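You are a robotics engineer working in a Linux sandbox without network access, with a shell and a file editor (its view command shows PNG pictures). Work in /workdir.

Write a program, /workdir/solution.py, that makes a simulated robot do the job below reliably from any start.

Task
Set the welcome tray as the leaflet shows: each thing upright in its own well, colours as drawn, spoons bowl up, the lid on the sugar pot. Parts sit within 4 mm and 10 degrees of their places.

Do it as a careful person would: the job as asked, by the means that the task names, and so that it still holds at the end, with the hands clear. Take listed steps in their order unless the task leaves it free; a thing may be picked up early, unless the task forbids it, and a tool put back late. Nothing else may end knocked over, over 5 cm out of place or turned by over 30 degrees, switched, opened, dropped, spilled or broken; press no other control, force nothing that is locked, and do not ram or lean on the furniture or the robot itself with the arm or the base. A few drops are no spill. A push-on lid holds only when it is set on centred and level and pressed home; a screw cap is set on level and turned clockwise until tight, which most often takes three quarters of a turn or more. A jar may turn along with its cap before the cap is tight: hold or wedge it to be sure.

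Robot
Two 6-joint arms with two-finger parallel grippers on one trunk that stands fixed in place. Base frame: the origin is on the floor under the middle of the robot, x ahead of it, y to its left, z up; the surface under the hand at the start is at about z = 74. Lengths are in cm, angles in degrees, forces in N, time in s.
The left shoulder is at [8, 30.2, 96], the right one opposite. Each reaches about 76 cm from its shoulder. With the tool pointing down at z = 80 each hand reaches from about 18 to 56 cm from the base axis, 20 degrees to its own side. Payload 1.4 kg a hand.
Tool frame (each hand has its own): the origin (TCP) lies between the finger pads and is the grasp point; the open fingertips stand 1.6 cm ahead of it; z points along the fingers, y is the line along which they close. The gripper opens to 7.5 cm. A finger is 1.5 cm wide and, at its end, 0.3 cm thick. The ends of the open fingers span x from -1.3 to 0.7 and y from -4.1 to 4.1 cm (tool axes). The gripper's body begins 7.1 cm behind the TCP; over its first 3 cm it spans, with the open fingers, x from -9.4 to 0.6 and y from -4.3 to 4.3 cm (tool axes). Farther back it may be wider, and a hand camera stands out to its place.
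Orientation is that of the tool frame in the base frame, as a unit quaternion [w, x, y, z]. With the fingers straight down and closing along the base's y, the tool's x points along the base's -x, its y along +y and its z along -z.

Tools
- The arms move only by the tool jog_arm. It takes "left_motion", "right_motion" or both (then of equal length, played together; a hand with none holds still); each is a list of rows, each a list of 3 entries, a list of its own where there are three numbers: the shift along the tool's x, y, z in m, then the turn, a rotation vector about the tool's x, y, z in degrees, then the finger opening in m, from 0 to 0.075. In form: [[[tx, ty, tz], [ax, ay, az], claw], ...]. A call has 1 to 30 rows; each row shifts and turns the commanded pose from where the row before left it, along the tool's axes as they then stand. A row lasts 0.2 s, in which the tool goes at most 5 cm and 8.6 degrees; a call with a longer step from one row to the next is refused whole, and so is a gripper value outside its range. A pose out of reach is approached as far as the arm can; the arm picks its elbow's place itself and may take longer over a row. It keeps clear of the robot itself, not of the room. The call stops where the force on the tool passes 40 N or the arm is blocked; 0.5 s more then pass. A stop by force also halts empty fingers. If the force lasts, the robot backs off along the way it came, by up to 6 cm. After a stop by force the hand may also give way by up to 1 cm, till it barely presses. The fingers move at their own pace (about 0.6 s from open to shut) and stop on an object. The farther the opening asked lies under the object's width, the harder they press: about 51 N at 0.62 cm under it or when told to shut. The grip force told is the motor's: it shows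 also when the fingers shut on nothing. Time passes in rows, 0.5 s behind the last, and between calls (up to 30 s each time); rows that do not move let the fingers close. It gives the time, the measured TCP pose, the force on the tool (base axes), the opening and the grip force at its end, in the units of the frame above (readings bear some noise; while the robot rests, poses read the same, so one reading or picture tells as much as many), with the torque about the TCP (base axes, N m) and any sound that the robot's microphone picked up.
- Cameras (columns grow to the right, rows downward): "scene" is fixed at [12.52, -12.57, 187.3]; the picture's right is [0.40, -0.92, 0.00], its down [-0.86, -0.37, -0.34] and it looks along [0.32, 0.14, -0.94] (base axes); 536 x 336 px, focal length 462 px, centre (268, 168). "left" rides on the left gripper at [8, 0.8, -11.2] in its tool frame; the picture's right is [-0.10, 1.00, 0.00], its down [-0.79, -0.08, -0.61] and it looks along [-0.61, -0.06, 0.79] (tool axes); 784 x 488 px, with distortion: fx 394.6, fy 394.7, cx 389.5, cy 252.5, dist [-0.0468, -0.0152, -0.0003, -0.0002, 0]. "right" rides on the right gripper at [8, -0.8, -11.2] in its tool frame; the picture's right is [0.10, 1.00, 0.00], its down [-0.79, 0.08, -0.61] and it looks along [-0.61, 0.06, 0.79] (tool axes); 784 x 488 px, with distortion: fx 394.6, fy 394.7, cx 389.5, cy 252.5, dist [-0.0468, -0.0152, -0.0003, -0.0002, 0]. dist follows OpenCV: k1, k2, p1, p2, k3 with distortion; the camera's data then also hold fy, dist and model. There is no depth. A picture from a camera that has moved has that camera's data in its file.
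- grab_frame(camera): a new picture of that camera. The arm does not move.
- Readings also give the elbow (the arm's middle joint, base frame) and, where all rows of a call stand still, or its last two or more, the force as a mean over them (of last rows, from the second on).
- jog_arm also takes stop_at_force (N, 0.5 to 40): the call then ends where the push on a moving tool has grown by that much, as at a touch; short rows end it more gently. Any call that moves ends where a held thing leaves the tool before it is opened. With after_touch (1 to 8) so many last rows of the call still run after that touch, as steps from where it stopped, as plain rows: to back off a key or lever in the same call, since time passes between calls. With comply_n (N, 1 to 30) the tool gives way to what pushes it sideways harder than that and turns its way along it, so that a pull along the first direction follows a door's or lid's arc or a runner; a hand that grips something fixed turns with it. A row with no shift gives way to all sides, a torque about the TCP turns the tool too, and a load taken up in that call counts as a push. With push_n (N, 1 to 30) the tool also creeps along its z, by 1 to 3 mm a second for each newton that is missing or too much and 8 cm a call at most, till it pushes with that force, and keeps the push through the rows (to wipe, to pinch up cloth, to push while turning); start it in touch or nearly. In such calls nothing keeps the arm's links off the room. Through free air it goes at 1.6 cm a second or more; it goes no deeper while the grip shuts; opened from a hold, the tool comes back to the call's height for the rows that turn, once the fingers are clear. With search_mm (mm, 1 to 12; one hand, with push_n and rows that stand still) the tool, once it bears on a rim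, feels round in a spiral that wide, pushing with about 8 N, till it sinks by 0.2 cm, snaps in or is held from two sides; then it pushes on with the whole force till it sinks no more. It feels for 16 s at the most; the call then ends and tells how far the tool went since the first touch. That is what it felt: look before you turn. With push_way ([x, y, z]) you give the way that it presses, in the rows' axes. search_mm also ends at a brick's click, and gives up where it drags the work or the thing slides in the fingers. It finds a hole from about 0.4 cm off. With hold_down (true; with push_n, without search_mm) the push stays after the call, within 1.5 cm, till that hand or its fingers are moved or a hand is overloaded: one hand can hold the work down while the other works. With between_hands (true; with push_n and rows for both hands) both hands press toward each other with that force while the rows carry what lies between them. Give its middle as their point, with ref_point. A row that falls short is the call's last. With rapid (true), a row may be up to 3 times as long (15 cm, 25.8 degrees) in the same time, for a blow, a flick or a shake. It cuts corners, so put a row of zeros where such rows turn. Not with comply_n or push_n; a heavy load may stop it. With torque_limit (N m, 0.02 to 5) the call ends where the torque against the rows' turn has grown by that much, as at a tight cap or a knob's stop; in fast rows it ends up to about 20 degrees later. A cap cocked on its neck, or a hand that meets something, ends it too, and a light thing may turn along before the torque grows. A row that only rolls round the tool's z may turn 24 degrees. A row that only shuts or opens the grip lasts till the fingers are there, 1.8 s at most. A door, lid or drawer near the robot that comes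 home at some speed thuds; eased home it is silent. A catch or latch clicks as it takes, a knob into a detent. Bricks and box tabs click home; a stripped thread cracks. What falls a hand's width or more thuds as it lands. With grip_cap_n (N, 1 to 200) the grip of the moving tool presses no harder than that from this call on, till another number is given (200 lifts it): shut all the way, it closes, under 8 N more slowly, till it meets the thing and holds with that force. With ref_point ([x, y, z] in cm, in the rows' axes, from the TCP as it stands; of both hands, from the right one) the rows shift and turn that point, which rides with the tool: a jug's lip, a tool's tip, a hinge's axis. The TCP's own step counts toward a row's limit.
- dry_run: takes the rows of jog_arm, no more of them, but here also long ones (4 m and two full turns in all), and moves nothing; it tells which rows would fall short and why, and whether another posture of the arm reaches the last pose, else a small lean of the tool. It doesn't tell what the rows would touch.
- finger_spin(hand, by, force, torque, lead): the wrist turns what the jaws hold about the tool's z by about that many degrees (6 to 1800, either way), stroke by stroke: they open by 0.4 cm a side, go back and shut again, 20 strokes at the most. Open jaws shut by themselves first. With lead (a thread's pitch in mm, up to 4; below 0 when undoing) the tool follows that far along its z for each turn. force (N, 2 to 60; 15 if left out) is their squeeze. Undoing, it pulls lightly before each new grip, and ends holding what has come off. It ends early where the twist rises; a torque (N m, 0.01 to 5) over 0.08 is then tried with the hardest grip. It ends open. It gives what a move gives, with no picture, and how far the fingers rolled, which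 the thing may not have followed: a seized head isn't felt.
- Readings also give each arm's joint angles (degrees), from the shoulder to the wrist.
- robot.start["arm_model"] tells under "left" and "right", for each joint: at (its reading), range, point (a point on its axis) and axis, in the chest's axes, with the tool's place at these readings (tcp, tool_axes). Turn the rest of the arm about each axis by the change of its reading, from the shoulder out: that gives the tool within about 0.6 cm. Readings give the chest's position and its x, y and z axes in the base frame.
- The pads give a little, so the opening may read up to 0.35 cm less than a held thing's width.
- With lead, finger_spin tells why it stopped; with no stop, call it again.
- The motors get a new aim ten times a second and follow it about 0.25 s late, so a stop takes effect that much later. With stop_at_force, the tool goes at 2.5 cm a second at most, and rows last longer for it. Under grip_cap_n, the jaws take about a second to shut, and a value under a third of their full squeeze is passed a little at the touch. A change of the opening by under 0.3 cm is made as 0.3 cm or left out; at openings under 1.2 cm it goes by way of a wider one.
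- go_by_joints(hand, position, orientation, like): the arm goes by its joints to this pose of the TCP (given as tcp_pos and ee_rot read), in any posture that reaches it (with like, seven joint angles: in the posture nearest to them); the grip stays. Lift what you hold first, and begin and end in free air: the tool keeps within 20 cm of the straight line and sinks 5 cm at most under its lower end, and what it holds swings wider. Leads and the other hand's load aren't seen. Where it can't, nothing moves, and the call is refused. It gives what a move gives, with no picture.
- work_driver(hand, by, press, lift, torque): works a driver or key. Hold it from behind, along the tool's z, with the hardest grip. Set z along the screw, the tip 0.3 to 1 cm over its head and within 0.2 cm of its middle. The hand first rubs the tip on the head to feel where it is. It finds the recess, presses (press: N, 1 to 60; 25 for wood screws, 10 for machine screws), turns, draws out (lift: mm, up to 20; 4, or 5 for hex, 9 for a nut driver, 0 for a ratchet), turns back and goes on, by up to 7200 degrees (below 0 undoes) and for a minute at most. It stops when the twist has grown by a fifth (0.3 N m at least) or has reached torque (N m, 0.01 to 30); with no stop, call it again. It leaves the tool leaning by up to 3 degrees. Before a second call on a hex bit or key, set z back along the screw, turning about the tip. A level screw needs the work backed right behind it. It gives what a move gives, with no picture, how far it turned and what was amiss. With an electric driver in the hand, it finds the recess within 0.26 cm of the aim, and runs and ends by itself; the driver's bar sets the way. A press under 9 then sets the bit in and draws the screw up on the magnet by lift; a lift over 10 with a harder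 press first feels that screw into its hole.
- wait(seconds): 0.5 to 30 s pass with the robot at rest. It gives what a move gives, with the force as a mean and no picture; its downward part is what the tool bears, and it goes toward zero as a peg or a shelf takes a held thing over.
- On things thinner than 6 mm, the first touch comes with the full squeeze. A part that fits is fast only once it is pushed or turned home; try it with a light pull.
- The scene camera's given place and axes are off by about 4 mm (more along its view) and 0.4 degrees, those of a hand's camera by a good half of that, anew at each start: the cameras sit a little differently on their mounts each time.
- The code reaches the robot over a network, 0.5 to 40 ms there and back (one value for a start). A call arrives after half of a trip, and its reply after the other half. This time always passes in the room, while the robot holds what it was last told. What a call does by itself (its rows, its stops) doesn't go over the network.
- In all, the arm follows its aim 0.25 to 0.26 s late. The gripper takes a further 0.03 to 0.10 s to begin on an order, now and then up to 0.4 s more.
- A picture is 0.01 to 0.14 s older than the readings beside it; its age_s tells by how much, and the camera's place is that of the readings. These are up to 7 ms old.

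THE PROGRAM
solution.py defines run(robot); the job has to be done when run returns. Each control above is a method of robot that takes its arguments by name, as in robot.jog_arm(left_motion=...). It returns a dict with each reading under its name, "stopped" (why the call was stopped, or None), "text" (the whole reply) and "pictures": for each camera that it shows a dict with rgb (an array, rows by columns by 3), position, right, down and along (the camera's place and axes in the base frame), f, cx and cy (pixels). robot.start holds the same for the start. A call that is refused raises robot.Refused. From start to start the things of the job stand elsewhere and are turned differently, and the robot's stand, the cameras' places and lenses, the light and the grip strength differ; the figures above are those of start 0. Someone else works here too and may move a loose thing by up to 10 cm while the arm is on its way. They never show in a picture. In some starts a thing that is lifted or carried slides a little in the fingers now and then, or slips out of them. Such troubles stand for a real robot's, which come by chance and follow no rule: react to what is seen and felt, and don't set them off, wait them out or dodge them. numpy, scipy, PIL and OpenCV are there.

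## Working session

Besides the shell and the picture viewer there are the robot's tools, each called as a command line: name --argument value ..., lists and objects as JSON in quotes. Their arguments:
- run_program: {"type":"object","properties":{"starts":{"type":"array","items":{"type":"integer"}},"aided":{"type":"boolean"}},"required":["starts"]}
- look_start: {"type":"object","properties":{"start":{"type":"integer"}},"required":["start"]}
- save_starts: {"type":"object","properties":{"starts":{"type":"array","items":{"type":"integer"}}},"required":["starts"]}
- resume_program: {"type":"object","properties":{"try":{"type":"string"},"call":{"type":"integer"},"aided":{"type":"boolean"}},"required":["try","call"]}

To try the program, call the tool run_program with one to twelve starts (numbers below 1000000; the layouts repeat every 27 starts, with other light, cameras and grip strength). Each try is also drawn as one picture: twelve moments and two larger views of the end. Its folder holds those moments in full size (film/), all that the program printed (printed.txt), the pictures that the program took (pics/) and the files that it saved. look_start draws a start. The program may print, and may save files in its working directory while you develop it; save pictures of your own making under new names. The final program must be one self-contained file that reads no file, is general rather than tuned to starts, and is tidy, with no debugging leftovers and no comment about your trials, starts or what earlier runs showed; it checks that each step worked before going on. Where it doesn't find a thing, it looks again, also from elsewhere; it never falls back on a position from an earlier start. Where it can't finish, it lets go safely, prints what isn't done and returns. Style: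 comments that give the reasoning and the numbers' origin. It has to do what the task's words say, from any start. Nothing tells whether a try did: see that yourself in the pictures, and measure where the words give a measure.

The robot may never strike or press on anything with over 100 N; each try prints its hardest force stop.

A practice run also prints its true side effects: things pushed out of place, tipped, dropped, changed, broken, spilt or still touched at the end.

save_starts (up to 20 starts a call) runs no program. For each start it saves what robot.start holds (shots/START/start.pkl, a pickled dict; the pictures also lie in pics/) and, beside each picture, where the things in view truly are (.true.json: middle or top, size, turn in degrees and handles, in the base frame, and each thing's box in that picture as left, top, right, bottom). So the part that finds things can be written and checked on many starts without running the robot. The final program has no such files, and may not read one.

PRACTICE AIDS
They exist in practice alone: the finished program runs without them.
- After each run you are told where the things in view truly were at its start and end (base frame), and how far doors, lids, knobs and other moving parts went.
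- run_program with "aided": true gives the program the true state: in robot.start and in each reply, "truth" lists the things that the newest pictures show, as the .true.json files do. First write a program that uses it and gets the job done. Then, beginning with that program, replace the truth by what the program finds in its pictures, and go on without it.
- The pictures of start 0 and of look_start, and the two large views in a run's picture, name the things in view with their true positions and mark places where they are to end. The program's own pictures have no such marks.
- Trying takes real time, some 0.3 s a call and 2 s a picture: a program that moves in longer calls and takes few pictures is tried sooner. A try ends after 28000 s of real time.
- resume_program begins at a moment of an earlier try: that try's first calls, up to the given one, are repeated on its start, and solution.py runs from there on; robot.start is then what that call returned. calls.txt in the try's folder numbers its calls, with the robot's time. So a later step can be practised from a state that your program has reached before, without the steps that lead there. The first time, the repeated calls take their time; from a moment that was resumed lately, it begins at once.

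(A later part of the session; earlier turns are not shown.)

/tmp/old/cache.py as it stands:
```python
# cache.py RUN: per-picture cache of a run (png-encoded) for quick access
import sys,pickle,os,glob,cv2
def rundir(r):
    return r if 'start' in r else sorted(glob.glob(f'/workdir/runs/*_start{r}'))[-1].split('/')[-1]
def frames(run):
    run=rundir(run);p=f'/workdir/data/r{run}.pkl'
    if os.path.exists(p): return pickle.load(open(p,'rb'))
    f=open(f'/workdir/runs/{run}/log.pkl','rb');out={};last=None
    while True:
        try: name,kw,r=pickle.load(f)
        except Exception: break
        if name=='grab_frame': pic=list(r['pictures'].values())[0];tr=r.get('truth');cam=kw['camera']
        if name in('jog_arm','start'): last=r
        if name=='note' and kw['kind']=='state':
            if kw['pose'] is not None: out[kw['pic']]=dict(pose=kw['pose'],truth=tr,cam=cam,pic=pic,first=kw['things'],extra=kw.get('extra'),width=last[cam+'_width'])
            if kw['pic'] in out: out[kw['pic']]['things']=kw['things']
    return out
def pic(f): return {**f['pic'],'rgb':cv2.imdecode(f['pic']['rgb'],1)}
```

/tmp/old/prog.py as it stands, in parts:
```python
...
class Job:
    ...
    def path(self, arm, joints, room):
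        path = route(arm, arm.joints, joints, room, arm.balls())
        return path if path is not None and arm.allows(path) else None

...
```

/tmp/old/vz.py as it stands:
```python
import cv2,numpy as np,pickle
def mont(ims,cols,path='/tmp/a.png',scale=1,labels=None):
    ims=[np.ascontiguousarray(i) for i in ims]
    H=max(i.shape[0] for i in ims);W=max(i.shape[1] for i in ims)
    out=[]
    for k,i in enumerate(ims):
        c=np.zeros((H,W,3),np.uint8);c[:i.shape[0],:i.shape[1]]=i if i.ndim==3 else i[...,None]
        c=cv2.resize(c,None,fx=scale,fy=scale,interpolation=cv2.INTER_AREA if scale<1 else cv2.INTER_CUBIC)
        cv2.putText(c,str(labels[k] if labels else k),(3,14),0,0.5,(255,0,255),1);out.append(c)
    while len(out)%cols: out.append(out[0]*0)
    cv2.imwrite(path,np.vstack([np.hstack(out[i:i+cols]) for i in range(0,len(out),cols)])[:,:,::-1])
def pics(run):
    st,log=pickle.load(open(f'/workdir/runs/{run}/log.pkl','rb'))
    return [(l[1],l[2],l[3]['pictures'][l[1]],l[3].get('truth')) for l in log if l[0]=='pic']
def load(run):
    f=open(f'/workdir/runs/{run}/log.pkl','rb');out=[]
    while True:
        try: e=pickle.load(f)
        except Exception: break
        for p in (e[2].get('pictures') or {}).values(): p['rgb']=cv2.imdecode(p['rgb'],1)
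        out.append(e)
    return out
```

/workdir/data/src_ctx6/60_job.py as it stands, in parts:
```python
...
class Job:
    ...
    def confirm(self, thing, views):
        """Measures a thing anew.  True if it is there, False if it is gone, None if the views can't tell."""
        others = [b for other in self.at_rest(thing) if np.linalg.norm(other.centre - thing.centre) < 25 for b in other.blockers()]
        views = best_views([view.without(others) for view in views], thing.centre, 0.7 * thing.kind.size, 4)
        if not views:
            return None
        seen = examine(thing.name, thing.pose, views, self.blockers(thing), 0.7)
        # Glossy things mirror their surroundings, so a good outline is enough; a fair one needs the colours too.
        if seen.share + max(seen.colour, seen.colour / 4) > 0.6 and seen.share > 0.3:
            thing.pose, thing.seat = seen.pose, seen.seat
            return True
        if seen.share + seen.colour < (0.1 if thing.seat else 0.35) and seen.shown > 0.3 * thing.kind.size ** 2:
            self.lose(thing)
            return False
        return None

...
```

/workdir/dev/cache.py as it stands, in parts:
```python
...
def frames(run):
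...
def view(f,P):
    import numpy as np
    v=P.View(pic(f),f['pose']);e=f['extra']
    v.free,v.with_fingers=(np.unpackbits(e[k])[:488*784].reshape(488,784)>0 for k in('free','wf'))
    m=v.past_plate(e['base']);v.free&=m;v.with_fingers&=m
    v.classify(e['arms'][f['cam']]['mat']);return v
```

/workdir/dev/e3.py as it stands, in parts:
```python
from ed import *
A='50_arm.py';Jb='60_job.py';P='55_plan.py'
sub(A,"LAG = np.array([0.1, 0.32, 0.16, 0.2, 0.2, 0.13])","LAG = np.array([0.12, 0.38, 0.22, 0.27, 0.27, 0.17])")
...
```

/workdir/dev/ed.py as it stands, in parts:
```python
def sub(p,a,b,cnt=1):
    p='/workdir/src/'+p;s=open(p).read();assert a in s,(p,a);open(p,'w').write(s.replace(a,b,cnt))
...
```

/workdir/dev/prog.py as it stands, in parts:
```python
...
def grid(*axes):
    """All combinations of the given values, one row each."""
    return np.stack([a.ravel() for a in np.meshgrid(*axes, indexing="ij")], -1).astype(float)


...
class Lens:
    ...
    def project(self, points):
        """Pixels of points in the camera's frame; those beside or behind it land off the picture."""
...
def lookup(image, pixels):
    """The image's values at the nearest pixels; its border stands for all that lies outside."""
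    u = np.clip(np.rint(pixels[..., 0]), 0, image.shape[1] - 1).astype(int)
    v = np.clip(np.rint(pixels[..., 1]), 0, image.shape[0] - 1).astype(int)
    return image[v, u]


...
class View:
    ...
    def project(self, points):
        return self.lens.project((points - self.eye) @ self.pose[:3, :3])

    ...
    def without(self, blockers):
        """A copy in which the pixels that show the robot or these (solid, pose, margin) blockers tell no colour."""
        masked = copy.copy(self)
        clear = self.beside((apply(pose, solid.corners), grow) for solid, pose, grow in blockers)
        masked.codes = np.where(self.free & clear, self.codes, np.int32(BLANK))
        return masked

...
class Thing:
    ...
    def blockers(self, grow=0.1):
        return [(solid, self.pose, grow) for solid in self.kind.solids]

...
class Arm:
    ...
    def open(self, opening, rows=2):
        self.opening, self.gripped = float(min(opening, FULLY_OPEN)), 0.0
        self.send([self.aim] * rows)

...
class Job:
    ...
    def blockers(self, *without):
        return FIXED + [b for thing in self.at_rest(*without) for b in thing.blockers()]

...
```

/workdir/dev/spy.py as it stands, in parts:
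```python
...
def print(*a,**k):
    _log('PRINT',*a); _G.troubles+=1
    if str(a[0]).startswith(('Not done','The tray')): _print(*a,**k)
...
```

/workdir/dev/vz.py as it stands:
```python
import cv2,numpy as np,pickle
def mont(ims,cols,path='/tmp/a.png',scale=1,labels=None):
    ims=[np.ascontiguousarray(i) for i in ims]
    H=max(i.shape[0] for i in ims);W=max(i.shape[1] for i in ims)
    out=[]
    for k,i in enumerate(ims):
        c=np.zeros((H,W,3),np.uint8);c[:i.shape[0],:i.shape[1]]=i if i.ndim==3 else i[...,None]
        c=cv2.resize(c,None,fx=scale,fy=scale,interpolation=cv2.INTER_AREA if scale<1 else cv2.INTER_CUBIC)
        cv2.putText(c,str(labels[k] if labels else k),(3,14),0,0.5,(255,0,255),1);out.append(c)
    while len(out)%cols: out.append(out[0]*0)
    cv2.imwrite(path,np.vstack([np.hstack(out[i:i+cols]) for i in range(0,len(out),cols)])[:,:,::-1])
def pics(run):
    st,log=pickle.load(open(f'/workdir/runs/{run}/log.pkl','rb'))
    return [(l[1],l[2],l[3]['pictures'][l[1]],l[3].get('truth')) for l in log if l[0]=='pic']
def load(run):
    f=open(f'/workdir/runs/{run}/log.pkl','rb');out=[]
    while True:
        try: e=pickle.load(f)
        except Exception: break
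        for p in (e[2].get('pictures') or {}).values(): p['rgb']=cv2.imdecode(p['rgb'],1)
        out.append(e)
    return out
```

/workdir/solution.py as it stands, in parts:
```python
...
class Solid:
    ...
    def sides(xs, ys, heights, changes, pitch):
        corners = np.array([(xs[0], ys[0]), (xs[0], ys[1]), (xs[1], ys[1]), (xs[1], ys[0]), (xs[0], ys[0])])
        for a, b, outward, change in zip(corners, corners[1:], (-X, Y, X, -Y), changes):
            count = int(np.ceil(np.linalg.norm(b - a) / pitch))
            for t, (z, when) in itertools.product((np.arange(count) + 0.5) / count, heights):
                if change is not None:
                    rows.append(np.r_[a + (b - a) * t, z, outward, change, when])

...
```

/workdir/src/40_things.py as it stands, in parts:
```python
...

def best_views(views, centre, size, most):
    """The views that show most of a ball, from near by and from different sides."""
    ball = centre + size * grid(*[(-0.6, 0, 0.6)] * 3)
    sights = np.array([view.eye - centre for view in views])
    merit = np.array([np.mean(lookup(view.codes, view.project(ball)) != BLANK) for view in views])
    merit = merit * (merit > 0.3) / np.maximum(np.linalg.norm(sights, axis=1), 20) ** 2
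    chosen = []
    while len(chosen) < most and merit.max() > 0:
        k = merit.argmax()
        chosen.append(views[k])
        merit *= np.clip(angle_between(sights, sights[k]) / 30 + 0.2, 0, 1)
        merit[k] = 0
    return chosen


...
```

```bash
cd /workdir/dev; cat > /tmp/t2.py <<'E'
import sys,re
sys.path.insert(0,'/workdir/dev')
import prog as P, st, numpy as np
from cache import frames,view
for run in sys.argv[1:]:
    F=frames(run);L=open(f'/workdir/runs/{run}/log.txt').read().split('\n');out=[]
    J=st.job(run,min(int(x) for x in re.findall(r'^ *(\d+) =====','\n'.join(L),re.M)));B=J.arms[0].base
    for i,l in enumerate(L):
        m=re.match(r' *\d+ PICK ([a-z ]+) (left|right) \[(.*?)\]',l)
        if not m: continue
        c=np.array(m[3].split(),float);ks=[int(x) for x in re.findall(r'pic (\d+)',' '.join(L[i+1:i+7]))][:2];r=[]
        for k in ks:
            f=F[k];f['extra']['base']=B;v=view(f,P);T=[P.Thing(*t) for t in f['first']];th=min(T,key=lambda t:np.linalg.norm(t.centre-c))
            v=v.without([b for t in T if t is not th for b in t.blockers()])
            r.append(np.mean(P.lookup(v.codes,v.project(th.centre+.7*th.kind.size*P.grid(*[(-.6,0,.6)]*3)))!=P.BLANK))
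        if r: out.append(f'{m[1]}{c[0]:.0f}:'+'/'.join(f'{x:.1f}' for x in r))
    print(run,*out,sep=', ')
E
export OMP_NUM_THREADS=1; python /tmp/t2.py 038_start15 038_start7 & python /tmp/t2.py 038_start17; wait
```

```text
038_start17, blue tea7:0.7/0.6, green tea4:0.9/0.9, yellow tea5:0.8/0.7, yellow tea-17:0.9/1.0, shortbread0:1.0/1.0, shortbread-16:0.9/1.0, shortbread-3:1.0/1.0, shortbread-17:1.0/1.0, milk-2:0.5/0.9, card9:1.0/1.0, red jam10:1.0/1.0, red jam11:1.0/1.0, red jam-17:1.0, red jam-17:1.0/1.0, orange jam-14:1.0/1.0, purple jam-7:0.8/1.0, pot-9:1.0/0.7, lid1:1.0/1.0, spoon9:0.7/0.9, spoon9:0.6/0.9, gold capsule-12:1.0/1.0, teal capsule-18:1.0/1.0, gold capsule-18:1.0/1.0, teal capsule-24:1.0/1.0, teal capsule-24:1.0, teal capsule-24:1.0/1.0, teal capsule-17:1.0/1.0, cup-17:1.0/1.0, cup-22:1.0/1.0
038_start15, blue tea8:1.0/0.9, green tea13:0.7/1.0, green tea-6:1.0, green tea-3:1.0, yellow tea8:1.0/1.0, yellow tea-17:1.0/1.0, shortbread-11:0.8/0.9, shortbread-12:1.0/1.0, shortbread-17:1.0/1.0, milk0:0.7/0.8, card9:1.0/0.9, red jam-16:1.0/1.0, orange jam-17:1.0/1.0, purple jam-10:1.0/1.0, pot-6:1.0/1.0, pot-2:1.0/1.0, lid-0:1.0/0.9, spoon9:0.9/1.0, spoon9:0.9/1.0, gold capsule-6:1.0/1.0, teal capsule-20:1.0/1.0, gold capsule3:1.0/1.0, teal capsule-17:1.0/1.0, cup-15:1.0/1.0, cup-23:0.2/0.2, cup-23:0.2/0.4, cup-23:0.4/0.1, cup-23:0.1/0.1, cup-23:0.3, cup-23:0.7/0.2, cup-23:0.2/0.1, cup-23:0.4/0.4, cup-4:1.0/1.0
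038_start7, blue tea10:0.9/1.0, green tea0:0.9/1.0, yellow tea8:0.7/1.0, shortbread3:0.6/0.9, shortbread-8:1.0/1.0, milk2:0.6/1.0, milk2:0.7/0.9, card9:1.0/0.9, red jam-16:1.0/1.0, orange jam-6:1.0/1.0, purple jam-6:1.0/1.0, pot-10:1.0/1.0, lid-17:1.0/1.0, spoon9:0.9/0.9, spoon9:0.8/0.9, gold capsule-14:1.0/1.0, teal capsule-13:1.0/1.0, gold capsule-17:1.0/1.0, cup-16:1.0/1.0, cup-19:1.0/1.0
```

```bash
cd /workdir/dev; cat > /tmp/e1.py <<'E'
from ed import *
sub('40_things.py','''def best_views(views, centre, size, most):
    """The views that show most of a ball, from near by and from different sides."""''','''def best_views(views, centre, size, most, least=0.3):
    """The views that show most of a ball, and the `least` share of it, from near by and from different sides."""''')
sub('40_things.py','(merit > 0.3)','(merit > least)')
sub('60_job.py','0.7 * thing.kind.size, 4)','0.7 * thing.kind.size, 4, 0.45)')
E
PYTHONPATH=.:$PYTHONPATH python /tmp/e1.py; python build.py rec spy; python -c "
import ast,sys;ast.parse(open('/workdir/solution.py').read())"
```

```text
(no output)
```

run_program --starts '[18,7,13,19]' --aided true

```text
start 18: the program ran to its end; ended at 1484 s after 1009 calls; force stops 0; side effects: none; picture: runs/040_start18/film.png
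truly, at the start (base frame, cm): blue tea carton middle [63.3, 10.7, 78.4], turned 38.0 degrees; green tea carton middle [61.5, 26.5, 78.4], turned -90.0 degrees; yellow tea carton middle [61.5, 18.7, 78.4], turned -90.0 degrees; shortbread packet middle [40.8, 14.0, 79.0], turned -86.0 degrees; shortbread packet middle [55.6, 21.6, 79.0], turned -166.0 degrees; small milk bottle middle [54.3, 14.2, 79.8], turned 171.0 degrees; mini red jam jar middle [46.1, 9.6, 77.4], turned 46.0 degrees; mini orange jam jar middle [52.1, 35.9, 76.0], turned 1.0 degrees; mini purple jam jar middle [39.6, 29.3, 77.4], turned -126.0 degrees; gold coffee capsule middle [32.9, 30.4, 76.7], turned -116.0 degrees; teal coffee capsule middle [38.1, -10.8, 76.7], turned -96.0 degrees; gold coffee capsule middle [33.2, 17.1, 76.7], turned -150.0 degrees; teal coffee capsule middle [43.2, 21.0, 76.7], turned 8.0 degrees; blue rimmed cup middle [32.9, -34.7, 78.1], turned 141.0 degrees; coffee spoon middle [62.4, -35.2, 80.9], turned -90.0 degrees; blue rimmed cup middle [31.9, -20.7, 78.1], turned -19.0 degrees
truly, at the end (base frame, cm): blue tea carton middle [59.4, 1.6, 79.0], turned 90.0 degrees; green tea carton middle [59.3, -4.1, 79.0], turned -90.0 degrees; yellow tea carton middle [59.3, -10.0, 79.0], turned 90.0 degrees; shortbread packet middle [59.3, -16.0, 79.6], turned -90.0 degrees; shortbread packet middle [59.2, -20.4, 79.6], turned 90.0 degrees; small milk bottle middle [59.4, -26.7, 80.4], turned 143.0 degrees; mini red jam jar middle [52.5, 1.7, 78.2], turned 53.0 degrees; mini orange jam jar middle [52.6, -4.6, 78.2], turned -15.0 degrees; mini purple jam jar middle [52.5, -10.8, 78.2], turned 133.0 degrees; gold coffee capsule middle [45.7, 2.6, 77.7], turned 142.0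 degrees; teal coffee capsule middle [45.7, -2.4, 77.7], turned -117.0 degrees; gold coffee capsule middle [45.8, -7.3, 77.7], turned 175.0 degrees; teal coffee capsule middle [45.8, -12.3, 77.7], turned 26.0 degrees; blue rimmed cup middle [44.9, -18.3, 79.1], turned 179.0 degrees; coffee spoon middle [52.9, -23.9, 81.0], turned -90.0 degrees; blue rimmed cup middle [44.9, -26.5, 79.1], turned -180.0 degrees
The tray is set.

start 7: the program ran to its end; ended at 1445 s after 951 calls; force stops 0; side effects: none; picture: runs/040_start7/film.png
truly, at the start (base frame, cm): blue tea carton middle [52.8, 27.4, 78.4], turned -59.0 degrees; green tea carton middle [43.6, 25.1, 78.4], turned -61.0 degrees; yellow tea carton middle [51.6, 20.8, 78.4], turned 179.0 degrees; shortbread packet middle [45.9, 35.4, 79.0], turned 34.0 degrees; shortbread packet middle [35.2, 42.1, 74.8], turned -169.0 degrees; small milk bottle middle [45.1, 15.2, 79.8], turned 38.0 degrees; mini red jam jar middle [26.9, -0.6, 77.4], turned -137.0 degrees; mini orange jam jar middle [37.2, 18.1, 77.4], turned -88.0 degrees; mini purple jam jar middle [37.6, 26.7, 77.4], turned -29.0 degrees; gold coffee capsule middle [29.6, 30.1, 76.7], turned 171.0 degrees; teal coffee capsule middle [18.8, 27.3, 75.5], turned -78.0 degrees; gold coffee capsule middle [26.2, 39.0, 75.6], turned 180.0 degrees; teal coffee capsule middle [30.0, 23.7, 76.7], turned 95.0 degrees; blue rimmed cup middle [25.8, -15.4, 78.1], turned 169.0 degrees; coffee spoon middle [52.4, -30.2, 80.9], turned -90.0 degrees; blue rimmed cup middle [23.4, -45.4, 78.1], turned 123.0 degrees
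truly, at the end (base frame, cm): blue tea carton middle [49.3, 6.6, 79.0], turned -90.0 degrees; green tea carton middle [49.3, 0.8, 79.0], turned -90.0 degrees; yellow tea carton middle [49.2, -5.0, 79.0], turned 90.0 degrees; shortbread packet middle [49.3, -11.2, 79.6], turned 90.0 degrees; shortbread packet middle [49.3, -15.6, 79.6], turned 90.0 degrees; small milk bottle middle [49.4, -21.8, 80.4], turned 34.0 degrees; mini red jam jar middle [42.4, 6.7, 78.2], turned -96.0 degrees; mini orange jam jar middle [42.4, 0.4, 78.2], turned -91.0 degrees; mini purple jam jar middle [42.5, -5.8, 78.2], turned -145.0 degrees; gold coffee capsule middle [35.7, 7.6, 77.7], turned 53.0 degrees; teal coffee capsule middle [35.7, -7.4, 77.7], turned 25.0 degrees; gold coffee capsule middle [35.7, -2.4, 77.7], turned 64.0 degrees; teal coffee capsule middle [35.7, 2.6, 77.7], turned -4.0 degrees; blue rimmed cup middle [34.9, -13.4, 79.1], turned -179.0 degrees; coffee spoon middle [43.0, -19.0, 81.0], turned -90.0 degrees; blue rimmed cup middle [34.9, -21.5, 79.1], turned -180.0 degrees
The tray is set.

start 13: the program ran to its end; ended at 1625 s after 1052 calls; force stops 0; side effects: none; picture: runs/040_start13/film.png
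truly, at the start (base frame, cm): blue tea carton middle [51.5, 15.9, 78.4], turned -90.0 degrees; green tea carton middle [49.4, 32.8, 78.4], turned -16.0 degrees; yellow tea carton middle [53.2, 23.5, 78.4], turned 1.0 degrees; shortbread packet middle [25.6, 41.5, 75.5], turned 178.0 degrees; shortbread packet middle [28.5, -1.6, 79.0], turned -38.0 degrees; small milk bottle middle [43.5, 17.0, 79.8], turned -90.0 degrees; mini red jam jar middle [37.8, 25.3, 77.4], turned -96.0 degrees; mini orange jam jar middle [30.9, 23.1, 77.4], turned -97.0 degrees; mini purple jam jar middle [36.2, 32.5, 77.4], turned 50.0 degrees; gold coffee capsule middle [26.5, 31.0, 76.7], turned -90.0 degrees; teal coffee capsule middle [45.1, 23.5, 76.7], turned 32.0 degrees; gold coffee capsule middle [19.6, 25.4, 75.5], turned 79.0 degrees; teal coffee capsule middle [27.9, 11.8, 76.7], turned 116.0 degrees; blue rimmed cup middle [29.6, -37.6, 78.1], turned 79.0 degrees; coffee spoon middle [52.4, -30.2, 80.9], turned -90.0 degrees; blue rimmed cup middle [27.3, -13.9, 78.1], turned -98.0 degrees
truly, at the end (base frame, cm): blue tea carton middle [49.2, 6.6, 79.0], turned -90.0 degrees; green tea carton middle [49.3, 0.8, 79.0], turned -90.0 degrees; yellow tea carton middle [49.3, -5.0, 79.0], turned -90.0 degrees; shortbread packet middle [49.3, -15.6, 79.6], turned 90.0 degrees; shortbread packet middle [49.3, -11.2, 79.6], turned -90.0 degrees; small milk bottle middle [49.3, -21.7, 80.4], turned -101.0 degrees; mini red jam jar middle [42.4, 6.6, 78.2], turned -130.0 degrees; mini orange jam jar middle [42.5, 0.4, 78.2], turned 151.0 degrees; mini purple jam jar middle [42.5, -5.7, 78.2], turned 63.0 degrees; gold coffee capsule middle [35.6, 7.6, 77.7], turned 112.0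 degrees; teal coffee capsule middle [35.7, -7.3, 77.7], turned -18.0 degrees; gold coffee capsule middle [35.8, -2.3, 77.7], turned -123.0 degrees; teal coffee capsule middle [35.6, 2.7, 77.7], turned -40.0 degrees; blue rimmed cup middle [34.9, -13.3, 79.1], turned -179.0 degrees; coffee spoon middle [43.0, -22.9, 81.0], turned -90.0 degrees; blue rimmed cup middle [34.9, -21.6, 79.1], turned 179.0 degrees
The tray is set.

start 19: the program ran to its end; ended at 1798 s after 1190 calls; force stops 0; side effects: none; picture: runs/040_start19/film.png
truly, at the start (base frame, cm): blue tea carton middle [50.1, 6.5, 78.4], turned -11.0 degrees; green tea carton middle [46.0, 30.7, 75.1], turned 15.0 degrees; yellow tea carton middle [48.1, 17.2, 78.4], turned 42.0 degrees; shortbread packet middle [53.6, 24.0, 79.0], turned 89.0 degrees; shortbread packet middle [24.6, 17.4, 79.0], turned 87.0 degrees; small milk bottle middle [40.4, 4.8, 79.8], turned -39.0 degrees; mini red jam jar middle [35.0, 14.0, 77.4], turned -90.0 degrees; mini orange jam jar middle [30.7, 7.9, 77.4], turned 26.0 degrees; mini purple jam jar middle [32.5, 21.2, 77.4], turned 108.0 degrees; gold coffee capsule middle [26.1, 24.8, 76.7], turned 5.0 degrees; teal coffee capsule middle [23.0, -14.9, 76.7], turned 178.0 degrees; gold coffee capsule middle [19.0, 8.3, 75.5], turned -86.0 degrees; teal coffee capsule middle [23.4, -2.8, 76.7], turned -108.0 degrees; blue rimmed cup middle [25.2, -58.1, 78.1], turned 30.0 degrees; coffee spoon middle [52.4, -40.2, 80.9], turned -90.0 degrees; blue rimmed cup middle [20.8, -26.0, 77.6], turned 95.0 degrees
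truly, at the end (base frame, cm): blue tea carton middle [49.3, -3.4, 79.0], turned -90.0 degrees; green tea carton middle [49.3, -9.2, 79.0], turned -90.0 degrees; yellow tea carton middle [49.3, -14.8, 79.0], turned 90.0 degrees; shortbread packet middle [49.3, -25.4, 79.6], turned 90.0 degrees; shortbread packet middle [49.3, -21.1, 79.6], turned 90.0 degrees; small milk bottle middle [49.3, -31.7, 80.4], turned -41.0 degrees; mini red jam jar middle [42.4, -3.4, 78.2], turned -159.0 degrees; mini orange jam jar middle [42.5, -9.5, 78.2], turned 3.0 degrees; mini purple jam jar middle [42.5, -15.7, 78.2], turned 108.0 degrees; gold coffee capsule middle [35.7, -2.2, 77.7], turned 94.0 degrees; teal coffee capsule middle [35.7, -17.4, 77.7], turned 91.0 degrees; gold coffee capsule middle [35.7, -12.3, 77.7], turned -131.0 degrees; teal coffee capsule middle [35.6, -7.4, 77.7], turned -139.0 degrees; blue rimmed cup middle [34.8, -23.4, 79.1], turned -179.0 degrees; coffee spoon middle [42.8, -28.9, 81.0], turned -90.0 degrees; blue rimmed cup middle [34.9, -31.4, 79.1], turned -180.0 degrees
The tray is set.
```

```bash
cd /workdir/dev; for s in 18 7 13 19; do python sm.py -q $s | cut -c1-700; done
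```

```text
## 040_start18 1009 END cpu 213
526 purple jam: L36w4.0 ! the purple jam needs another grip; L36w4.0 >36 * True purple jam c0.39 s0.72 d0.09 err[-0.05 0.09 -0.01] tilt 0/0
641 spoon 1: R25w2.1 >25 ** True spoon 1 c-0.05 s0.81 d0.10 err[ 0.  0.1 -0.02] tilt 2/2
693 spoon 2: R25w2.1 ! the right arm does not reach there; R35w2.1 >36 * True spoon 2 c0.06 s0.94 d0.27 err[ 0.02 -0.11 -0.02] tilt 4/2
899 cup 1: R12w5.7 ! the cup is not where it was; S R24w5.7 >24 True cup 1 c0.20 s0.63 d0.08 err[-0.12 0.04 0.11] tilt 1/0
## 040_start7  951 END cpu 235
  86   RECONSIDERED teal capsule s0.42 c0.42 t180 h70 -> s0.71 c0.49 t84 h-171
122 green tea: L24w2.2 ~ purple jam s0.33 c0.49 t0 h89 -> s0.60 c0.29 t90 h-89; >24 True green tea c0.74 s0.96 d0.06 err[-0.04 0.1 -0.02] tilt 0/0
196 shortbread 1: L46w3.0 ~ purple jam s0.31 c0.35 t90 h-85 -> s0.46 c0.49 t0 h174; >46 * True shortbread 1 c0.53 s0.78 d0.13 err[-0.06 0.17 -0.03] tilt 0/0
720 gold capsule 2: L-38w3.4 >46 slid None >59 ** True gold capsule 2 c0.56 s0.87 d0.06 err[-0.03 0.01 0.05] tilt 2/0
## 040_start13 1052 END cpu 307
 143   RECONSIDERED teal capsule s0.53 c0.43 t0 h-89 -> s0.53 c0.68 t84 h-60
 143 SEARCHED, missing []
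180 green tea: L36w2.2 ~ teal capsule s0.51 c0.54 t0 h162 -> s0.74 c0.71 t84 h-58; >24 True green tea c0.75 s0.95 d0.04 err[-0.07 0.11 0.02] tilt 0/0
217 yellow tea: L36w2.2 >36 ** True yellow tea c0.43 s0.94 d0.05 err[-0.09 0.06 0.05] tilt 1/0
302 shortbread 2: L-35w1.6 >55spot R24w1.6 ~ teal capsule s0.48 c0.51 t84 h-67 -> s0.91 c0.66 t0 h72; >24 True shortbread 2 c0.63 s0.68 d0.52 err[-0.04 0.05 0.03] tilt 1/0
374 milk: R36w4.2 ~ teal capsule s0.49 c0.39 t84 h-60 -> s0.88 c0.54 t84 h63; >36 True milk c0.68 s0.81 d0.18 err[-0.05 0.01 -0.02] tilt 0/0
466 red jam: L0w4.0 ~ teal capsule s0.57 c0.59 t84 h67 -> s0.74 c0.71 t0 h-93; >0 True red jam c0.37 s0.79 d0.05 err[ 0.01 0.13 -0.03] tilt 0/0
813 gold capsule 2: r r L-21w3.4 ~ gold capsule s0.63 c0.68 t84 h172 -> s0.73 c0.76 t84 h-5; ! the gold capsule needs another grip; L-29w3.4 ~ gold capsule s0.65 c0.65 t84 h-5 -> s0.83 c0.66 t84 h170; ! the gold capsule needs another grip; r r L-6w3.4 ! the gold capsule had to be looked at from elsewhere; r r R-6w3.4 >-6spot R-29w3.4 >55 True gold capsule 2 c0.60 s0.84 d0.15 err[-0.02 0.03 0.07] tilt 2/0
## 040_start19 1190 END cpu 276
  85   RECONSIDERED gold capsule s0.58 c0.62 t84 h-9 -> s0.65 c0.67 t84 h174
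 145 SEARCHED, missing []
145 blue tea: L24w4.6 >24 *****False ! the blue tea does not go down there; >26spot R24w4.6 >24 True blue tea c0.72 s0.99 d0.05 err[-0.01 0.07 -0.05] tilt 0/0
347 shortbread 1: R24w1.6 ~ red jam s0.25 c0.52 t0 h147 -> s0.55 c0.64 t90 h49; >24 True shortbread 1 c0.36 s0.83 d0.07 err[-0.06 0.09 0.01] tilt 0/0
383 shortbread 2: L24w3.0 ! the shortbread is not where it was; ~ red jam s0.52 c0.67 t90 h-127 -> s0.85 c0.77 t0 h-84; S L12w3.0 >12spot R24w1.6 r r >24 True shortbread 2 c0.60 s0.86 d0.04 err[-0.03 -0.02 -0.02] tilt 0/0
651 purple jam: R36w4.0 ! the purple jam needs another grip; R36w4.0 >36 True purple jam c0.36 s0.71 d0.02 err[-0.01 0.04 -0.03] tilt 0/0
939 gold capsule 2: L-6w3.4 ! the gold capsule had to be looked at from elsewhere; R-6w3.4 >-6spot R-38w3.4 ! the gold capsule needs another grip; R-29w3.4 >55 True gold capsule 2 c0.57 s0.65 d0.12 err[-0.02 0.07 -0.01] tilt 0/0
```

```bash
cd /workdir/runs; ls 040_start18/film; python - <<'E'
import cv2,numpy as np,glob
ims=[]
for s in (18,7,13,19):
    im=cv2.imread(f'/workdir/runs/040_start{s}/film.png')
    ims.append(cv2.resize(im[400:600,960:1280],None,fx=2.4,fy=2.4,interpolation=cv2.INTER_CUBIC))
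cv2.imwrite('/tmp/a.png',np.vstack([np.hstack(ims[:2]),np.hstack(ims[2:])]))
E
```

```text
00_0s.png
01_42s.png
02_99s.png
03_174s.png
04_241s.png
05_376s.png
06_516s.png
07_785s.png
08_921s.png
09_1079s.png
10_1328s.png
11_1484s.png
```

View /tmp/a.png

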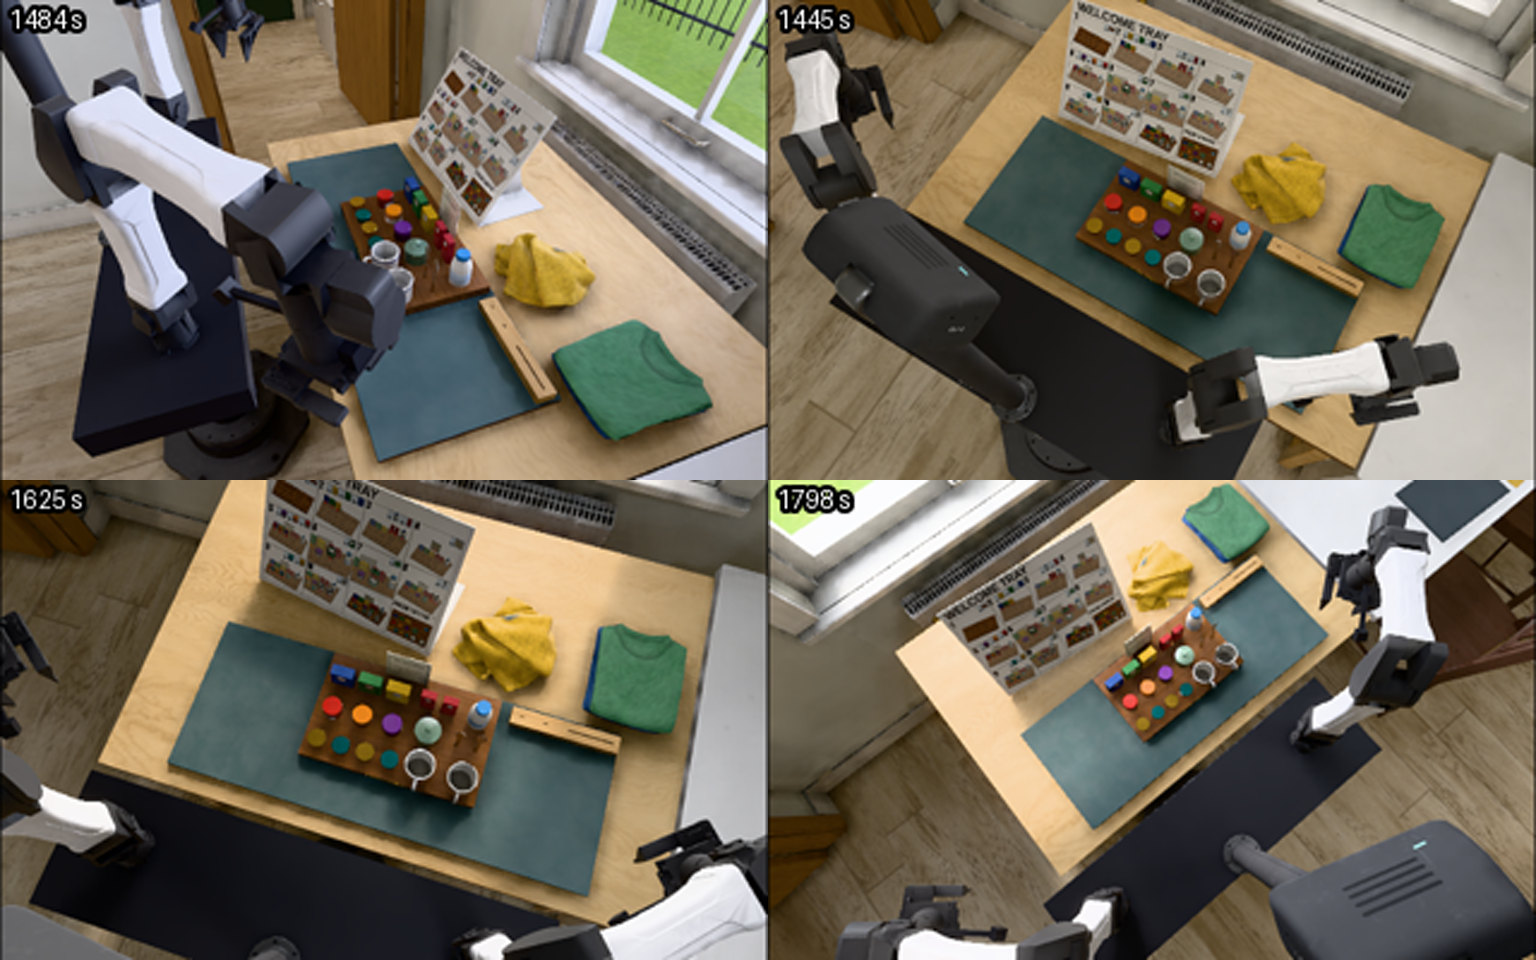

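```bash
cd /workdir/dev; awk '/===== blue tea/{f=1} f{print} /does not go down/{if(f)exit}' ../runs/040_start19/log.txt | cut -c1-170 | head -90; grep -n "mount" ../runs/040_start19/log.txt | cut -c1-250
```

```text
 145 ===== blue tea cpu 65
 147 PICK blue tea left [ 6.91 24.02 78.4 ] lean 24 w4.6 site [0.  0.  4.6] [-25.  55. -26.  55. -24.  74.]
 150   pic 45 left 378/0.91 d0.14,0.10
 150   confirm blue tea True  c0.82 s1.00 d0.06  err[-0.01  0.1  -0.  ] tilt 0/0
 150   confirm milk True  c0.50 s0.94 d0.10  err[-0.01  0.14 -0.  ] tilt 0/0
 153   pic 46 left 259/0.88 d0.07,0.02
 153   confirm blue tea True  c0.86 s0.98 d0.01  err[-0.02  0.11 -0.01] tilt 0/0
 153   confirm milk True  c0.47 s0.92 d0.01  err[-0.02  0.13 -0.  ] tilt 0/0
 154    glide [-0.01  0.11 -0.74] miss [ 0.03 -0.1   0.21] 0.5 
 155    glide [-0.04  0.1  -2.81] miss [-0.25 -0.03 -0.19] 0.3 
 156    glide [ 0.25  0.03 -0.61] miss [-0.02  0.08 -0.04] 0.5 
 157   shut (20.0,) 4.47 18.4
 158    glide [0. 0. 3.] miss [-0.06  0.15 -0.12] 0.3 [ 6.94 24.22 78.07]
 162   witness dist 34 angle 53 slant 67 cpu 1.2
 162  PUT [ 6.05 14.2  75.8 ] 1.6 lean 24 [-40.  60. -35.  47.  15. -38.]
 163   pic 47 right 156/0.79 d0.05,0.14
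 164   pic 48 left 109/0.57 d0.03,0.05
 164   load  s0.93 w4.47 dh [-0.15  0.    0.16 -0.2   1.53  0.11] foot [ 6.34 14.5  79.88] err[ 0.17  0.32 -0.12] tilt 1/0
 165    glide [-0.41 -0.28 -1.5 ] miss [-0.09  0.09 -0.3 ] 0.2 [ 5.94 14.29 78.1 ]
 166    glide [ 0.09 -0.09 -0.2 ] miss [-0.05  0.   -0.02] 0.3 [ 6.02 14.2  77.88]
 167    glide [ 0.05 -0.   -0.23] miss [-0.04 -0.02  0.11] 0.3 [ 6.01 14.16 77.76]
 168    glide [ 0.04  0.02 -0.86] miss [ 0.11 -0.08  0.36] 0.3 [ 6.18 14.11 77.26]
 169    glide [-0.11  0.08 -0.5 ] miss [ 0.11 -0.11  0.5 ] 0.4 [ 6.2  14.09 77.27]
 170    stir 0.35 [ 6.41 13.93 77.24]
 171    glide [-0.3   0.23 -0.49] miss [ 0.28 -0.25  0.51] 1.0 [ 6.4  13.91 77.27]
 172    glide [0.   0.   1.93] miss [-0.06  0.06 -0.38] 0.5 [ 6.32 13.99 78.82]
 173   pic 49 right 147/0.77 d0.02,0.04
 174   pic 50 left 106/0.53 d0.04,0.05
 174   load  s0.91 w4.47 dh [ 0.   -0.   -0.02  0.1   0.65  0.08] foot [ 6.25 13.96 78.78] err[ 0.21  0.31 -0.12] tilt 0/2
 175    glide [-0.22  0.21 -0.38] miss [-0.08  0.11 -0.18] 0.3 [ 5.96 14.33 78.21]
 176    glide [ 0.08 -0.11 -0.32] miss [-0.03 -0.01  0.07] 0.2 [ 6.01 14.2  77.97]
 177    glide [ 0.03  0.01 -0.32] miss [ 0.13 -0.05  0.21] 0.4 [ 6.21 14.14 77.87]
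 178    glide [-0.13  0.05 -0.96] miss [ 0.01 -0.11  0.42] 0.3 [ 6.08 14.08 77.32]
 179    glide [-0.01  0.11 -0.5 ] miss [ 0.01 -0.12  0.48] 0.3 [ 6.09 14.08 77.31]
 180    stir 0.39999999999999997 [ 6.44 13.75 77.28]
 181    glide [-0.31  0.39 -0.49] miss [ 0.31 -0.39  0.51] 1.2 [ 6.44 13.74 77.31]
 182    glide [0.   0.   1.89] miss [ 0.    0.05 -0.18] 0.3 [ 6.43 13.81 79.02]
 183   pic 51 right 148/0.77 d0.02,0.02
 184   pic 52 left 107/0.56 d0.03,0.03
 184   load  s0.92 w4.47 dh [-0.   -0.    0.    0.05  0.1  -0.08] foot [ 6.45 13.73 79.05] err[ 0.26  0.3  -0.06] tilt 1/3
 185    glide [-0.34  0.41 -0.64] miss [ 0.07 -0.09  0.29] 0.4 [ 6.14 14.08 78.7 ]
 186    glide [-0.07  0.09 -0.79] miss [ 0.05 -0.08  0.08] 0.2 [ 6.11 14.12 77.98]
 187    glide [-0.05  0.08 -0.33] miss [-0.   -0.12  0.09] 0.4 [ 6.04 14.04 77.74]
 188    glide [ 0.    0.12 -0.84] miss [ 0.02 -0.07  0.4 ] 0.1 [ 6.07 14.13 77.3 ]
 189    glide [-0.02  0.07 -0.5 ] miss [ 0.01 -0.08  0.45] 0.1 [ 6.06 14.12 77.25]
 190    stir 0.44999999999999996 [ 6.45 13.78 77.25]
 191    glide [-0.34  0.35 -0.49] miss [ 0.34 -0.35  0.5 ] 1.0 [ 6.45 13.78 77.26]
 192    glide [0.   0.   1.94] miss [ 0.03 -0.04 -0.17] 0.3 [ 6.46 13.75 79.03]
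 193   pic 53 right 152/0.78 d0.01,0.02
 194   pic 54 left 107/0.56 d0.02,0.03
 194   load  s0.89 w4.47 dh [-0.01 -0.    0.01 -0.13 -0.01 -0.16] foot [ 6.5  13.73 79.03] err[ 0.22  0.29 -0.17] tilt 1/2
 195    glide [-0.4   0.42 -0.63] miss [-0.05  0.1  -0.22] 0.2 [ 6.   14.31 78.18]
 196    glide [ 0.05 -0.1  -0.28] miss [ 0.05 -0.03  0.05] 0.2 [ 6.09 14.18 77.95]
 197    glide [-0.05  0.03 -0.3 ] miss [-0.09 -0.   -0.09] 0.2 [ 5.95 14.2  77.56]
 198    glide [ 0.09  0.   -0.66] miss [ 0.05 -0.14  0.39] 0.4 [ 6.09 14.03 77.29]
 199    glide [-0.05  0.14 -0.5 ] miss [ 0.06 -0.1   0.47] 0.4 [ 6.13 14.07 77.27]
 200    stir 0.5 [ 6.47 13.73 77.26]
 201    glide [-0.35  0.38 -0.49] miss [ 0.35 -0.38  0.49] 1.3 [ 6.47 13.73 77.26]
 202    glide [0.   0.   1.94] miss [-0.04  0.04 -0.16] 0.0 [ 6.42 13.77 79.04]
 203   pic 55 right 151/0.78 d0.01,0.01
 204   pic 56 left 107/0.55 d0.01,0.01
 204   load  s0.85 w4.47 dh [ 0.01  0.   -0.01 -0.12  0.11 -0.05] foot [ 6.42 13.73 79.07] err[ 0.23  0.21 -0.13] tilt 1/3
 205    glide [-0.31  0.39 -0.66] miss [-0.08  0.06 -0.04] 0.4 [ 5.94 14.28 78.35]
 206    glide [ 0.08 -0.06 -0.46] miss [-0.11  0.08 -0.12] 0.3 [ 5.92 14.3  77.77]
 207    glide [ 0.11 -0.08 -0.13] miss [-0.05  0.04 -0.03] 0.3 [ 5.98 14.26 77.62]
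 208    glide [ 0.05 -0.04 -0.72] miss [ 0.13 -0.06  0.39] 0.5 [ 6.22 14.12 77.3 ]
 209    glide [-0.13  0.06 -0.5 ] miss [ 0.11 -0.08  0.5 ] 0.4 [ 6.19 14.1  77.31]
 210    stir 0.55 [ 6.57 13.72 77.28]
 211    glide [-0.43  0.38 -0.48] miss [ 0.43 -0.38  0.49] 1.6 [ 6.57 13.72 77.29]
 212    glide [0.   0.   1.91] miss [ 0.03 -0.02 -0.25] 0.2 [ 6.62 13.7  78.95]
 212  DOWN False [ 0.57 -0.5   3.15]
 212 PRINT the blue tea does not go down there
14:  42 mount [ 0.1   0.14 -0.22] [-0.34  0.02 -0.13  0.55  2.14  2.18  0.    0.06  0.04  0.25  0.07 -0.   -0.09  0.01 -0.01 -0.04  0.01 -0.02  0.62 -0.82 -0.08 -0.1  -0.52 -0.07]
28:  85 mount [0.15 0.17 0.04] [ 0.08  1.62 -0.33  1.63  0.6  -0.42  0.    0.01 -0.03  0.41  0.58 -0.   -0.1  -0.   -0.03 -0.12  0.01 -0.03  0.49 -0.34  0.15  0.1  -0.97  0.05]
```

```bash
cd /workdir/dev; awk '/===== spoon 2/{f=1} f{print} /PUT/{if(f)exit}' ../runs/040_start18/log.txt | cut -c1-170 | head -60
```

```text
 693 ===== spoon 2 cpu 152
 695 PICK spoon right [  9.22 -27.48  80.94] lean 25 w2.1 site [0. 0. 9.] [-11.  58. -40.  48.   4. -10.]
 698   pic 148 right 9/0.29 d0.01,0.01 15/0.47 d0.07,0.10 21/0.64 d0.43,0.01
 698   confirm spoon True spoon 4 c0.18 s0.84 d0.21 [  9.41 -27.57  80.96] err[ 0.16 -0.04  0.06] tilt 1/2
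 701   pic 149 right 9/0.32 d0.02,0.02 14/0.50 d0.04,0.06 23/0.72 d0.36,0.03
 701   confirm spoon True spoon 4 c0.22 s0.83 d0.01 [  9.41 -27.57  80.96] err[ 0.16 -0.04  0.06] tilt 1/2
 701 PRINT spoon 2: the right arm does not reach there
 703 PICK spoon right [  9.41 -27.57  80.96] lean 35 w2.1 site [0. 0. 9.] [-12.  48. -19.  27.   6. -10.]
 706   pic 150 right 0/0.00 d0.00,0.00 0/0.00 d0.00,0.00 0/0.00 d0.00,0.00
 709   pic 151 right 6/0.35 d0.01,0.01 9/0.53 d0.03,0.05 9/0.53 d0.08,0.13
 709   confirm spoon True spoon 4 c0.16 s0.88 d0.25 [  9.18 -27.52  80.88] err[-0.07  0.01 -0.02] tilt 0/2
 710    glide [-0.09 -0.07 -0.39] miss [-0.27  0.   -0.73] 1.2 
 711    glide [ 0.27 -0.01 -1.69] miss [ 0.04 -0.11 -0.03] 0.2 
 712    glide [-0.04  0.11 -0.77] miss [ 0.01 -0.04 -0.01] 0.1 
 713   shut (40.0,) 2.02 37.6
 714    glide [-0.01 -0.    0.5 ] miss [-0.   -0.01 -0.32] 0.2 [  9.18 -27.65  75.71]
 715    glide [-0.06  0.01  0.49] miss [ 0.03  0.   -0.32] 0.1 [  9.18 -27.65  75.88]
 716    glide [ 0.01 -0.    0.5 ] miss [-0.03  0.   -0.34] 0.0 [  9.15 -27.64  76.04]
 717    glide [ 0.03 -0.    0.5 ] miss [-0.02 -0.01 -0.42] 0.0 [  9.15 -27.66  76.11]
 718    glide [0.52 0.01 0.88] miss [-0.47  0.05 -0.58] 1.2 [  9.26 -27.58  76.41]
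 719    glide [ 0.08 -0.05  0.52] miss [-0.09 -0.05 -0.32] 0.0 [  9.25 -27.7   76.62]
 720    glide [0.09 0.05 0.52] miss [-0.1  -0.01 -0.41] 0.1 [  9.21 -27.66  76.73]
 721    glide [0.6  0.01 0.93] miss [-0.16  0.03 -0.3 ] 0.4 [  9.84 -27.62  77.37]
 722    glide [ 0.01 -0.03  0.59] miss [-0.23 -0.02 -0.43] 0.2 [  9.59 -27.67  77.53]
 723    glide [0.14 0.02 0.58] miss [-0.28  0.08 -0.63] 0.5 [  9.37 -27.57  77.48]
 724    glide [ 0.78 -0.08  1.06] miss [-0.14 -0.05 -0.32] 0.3 [ 10.28 -27.71  78.23]
 725   shut (40.0,) 2.02 37.8
 729   witness dist 38 angle 53 slant 69 cpu 1.8
 729  PUT [ -0.55 -15.4   75.6 ] 1.8 lean 36 [ 3. 25. 21.  9. -2.  3.]
```

```bash
cd /workdir/dev; python ov.py 040_start19 47 48 47:blue:7 48:blue:7
```

```text
(no output)
```

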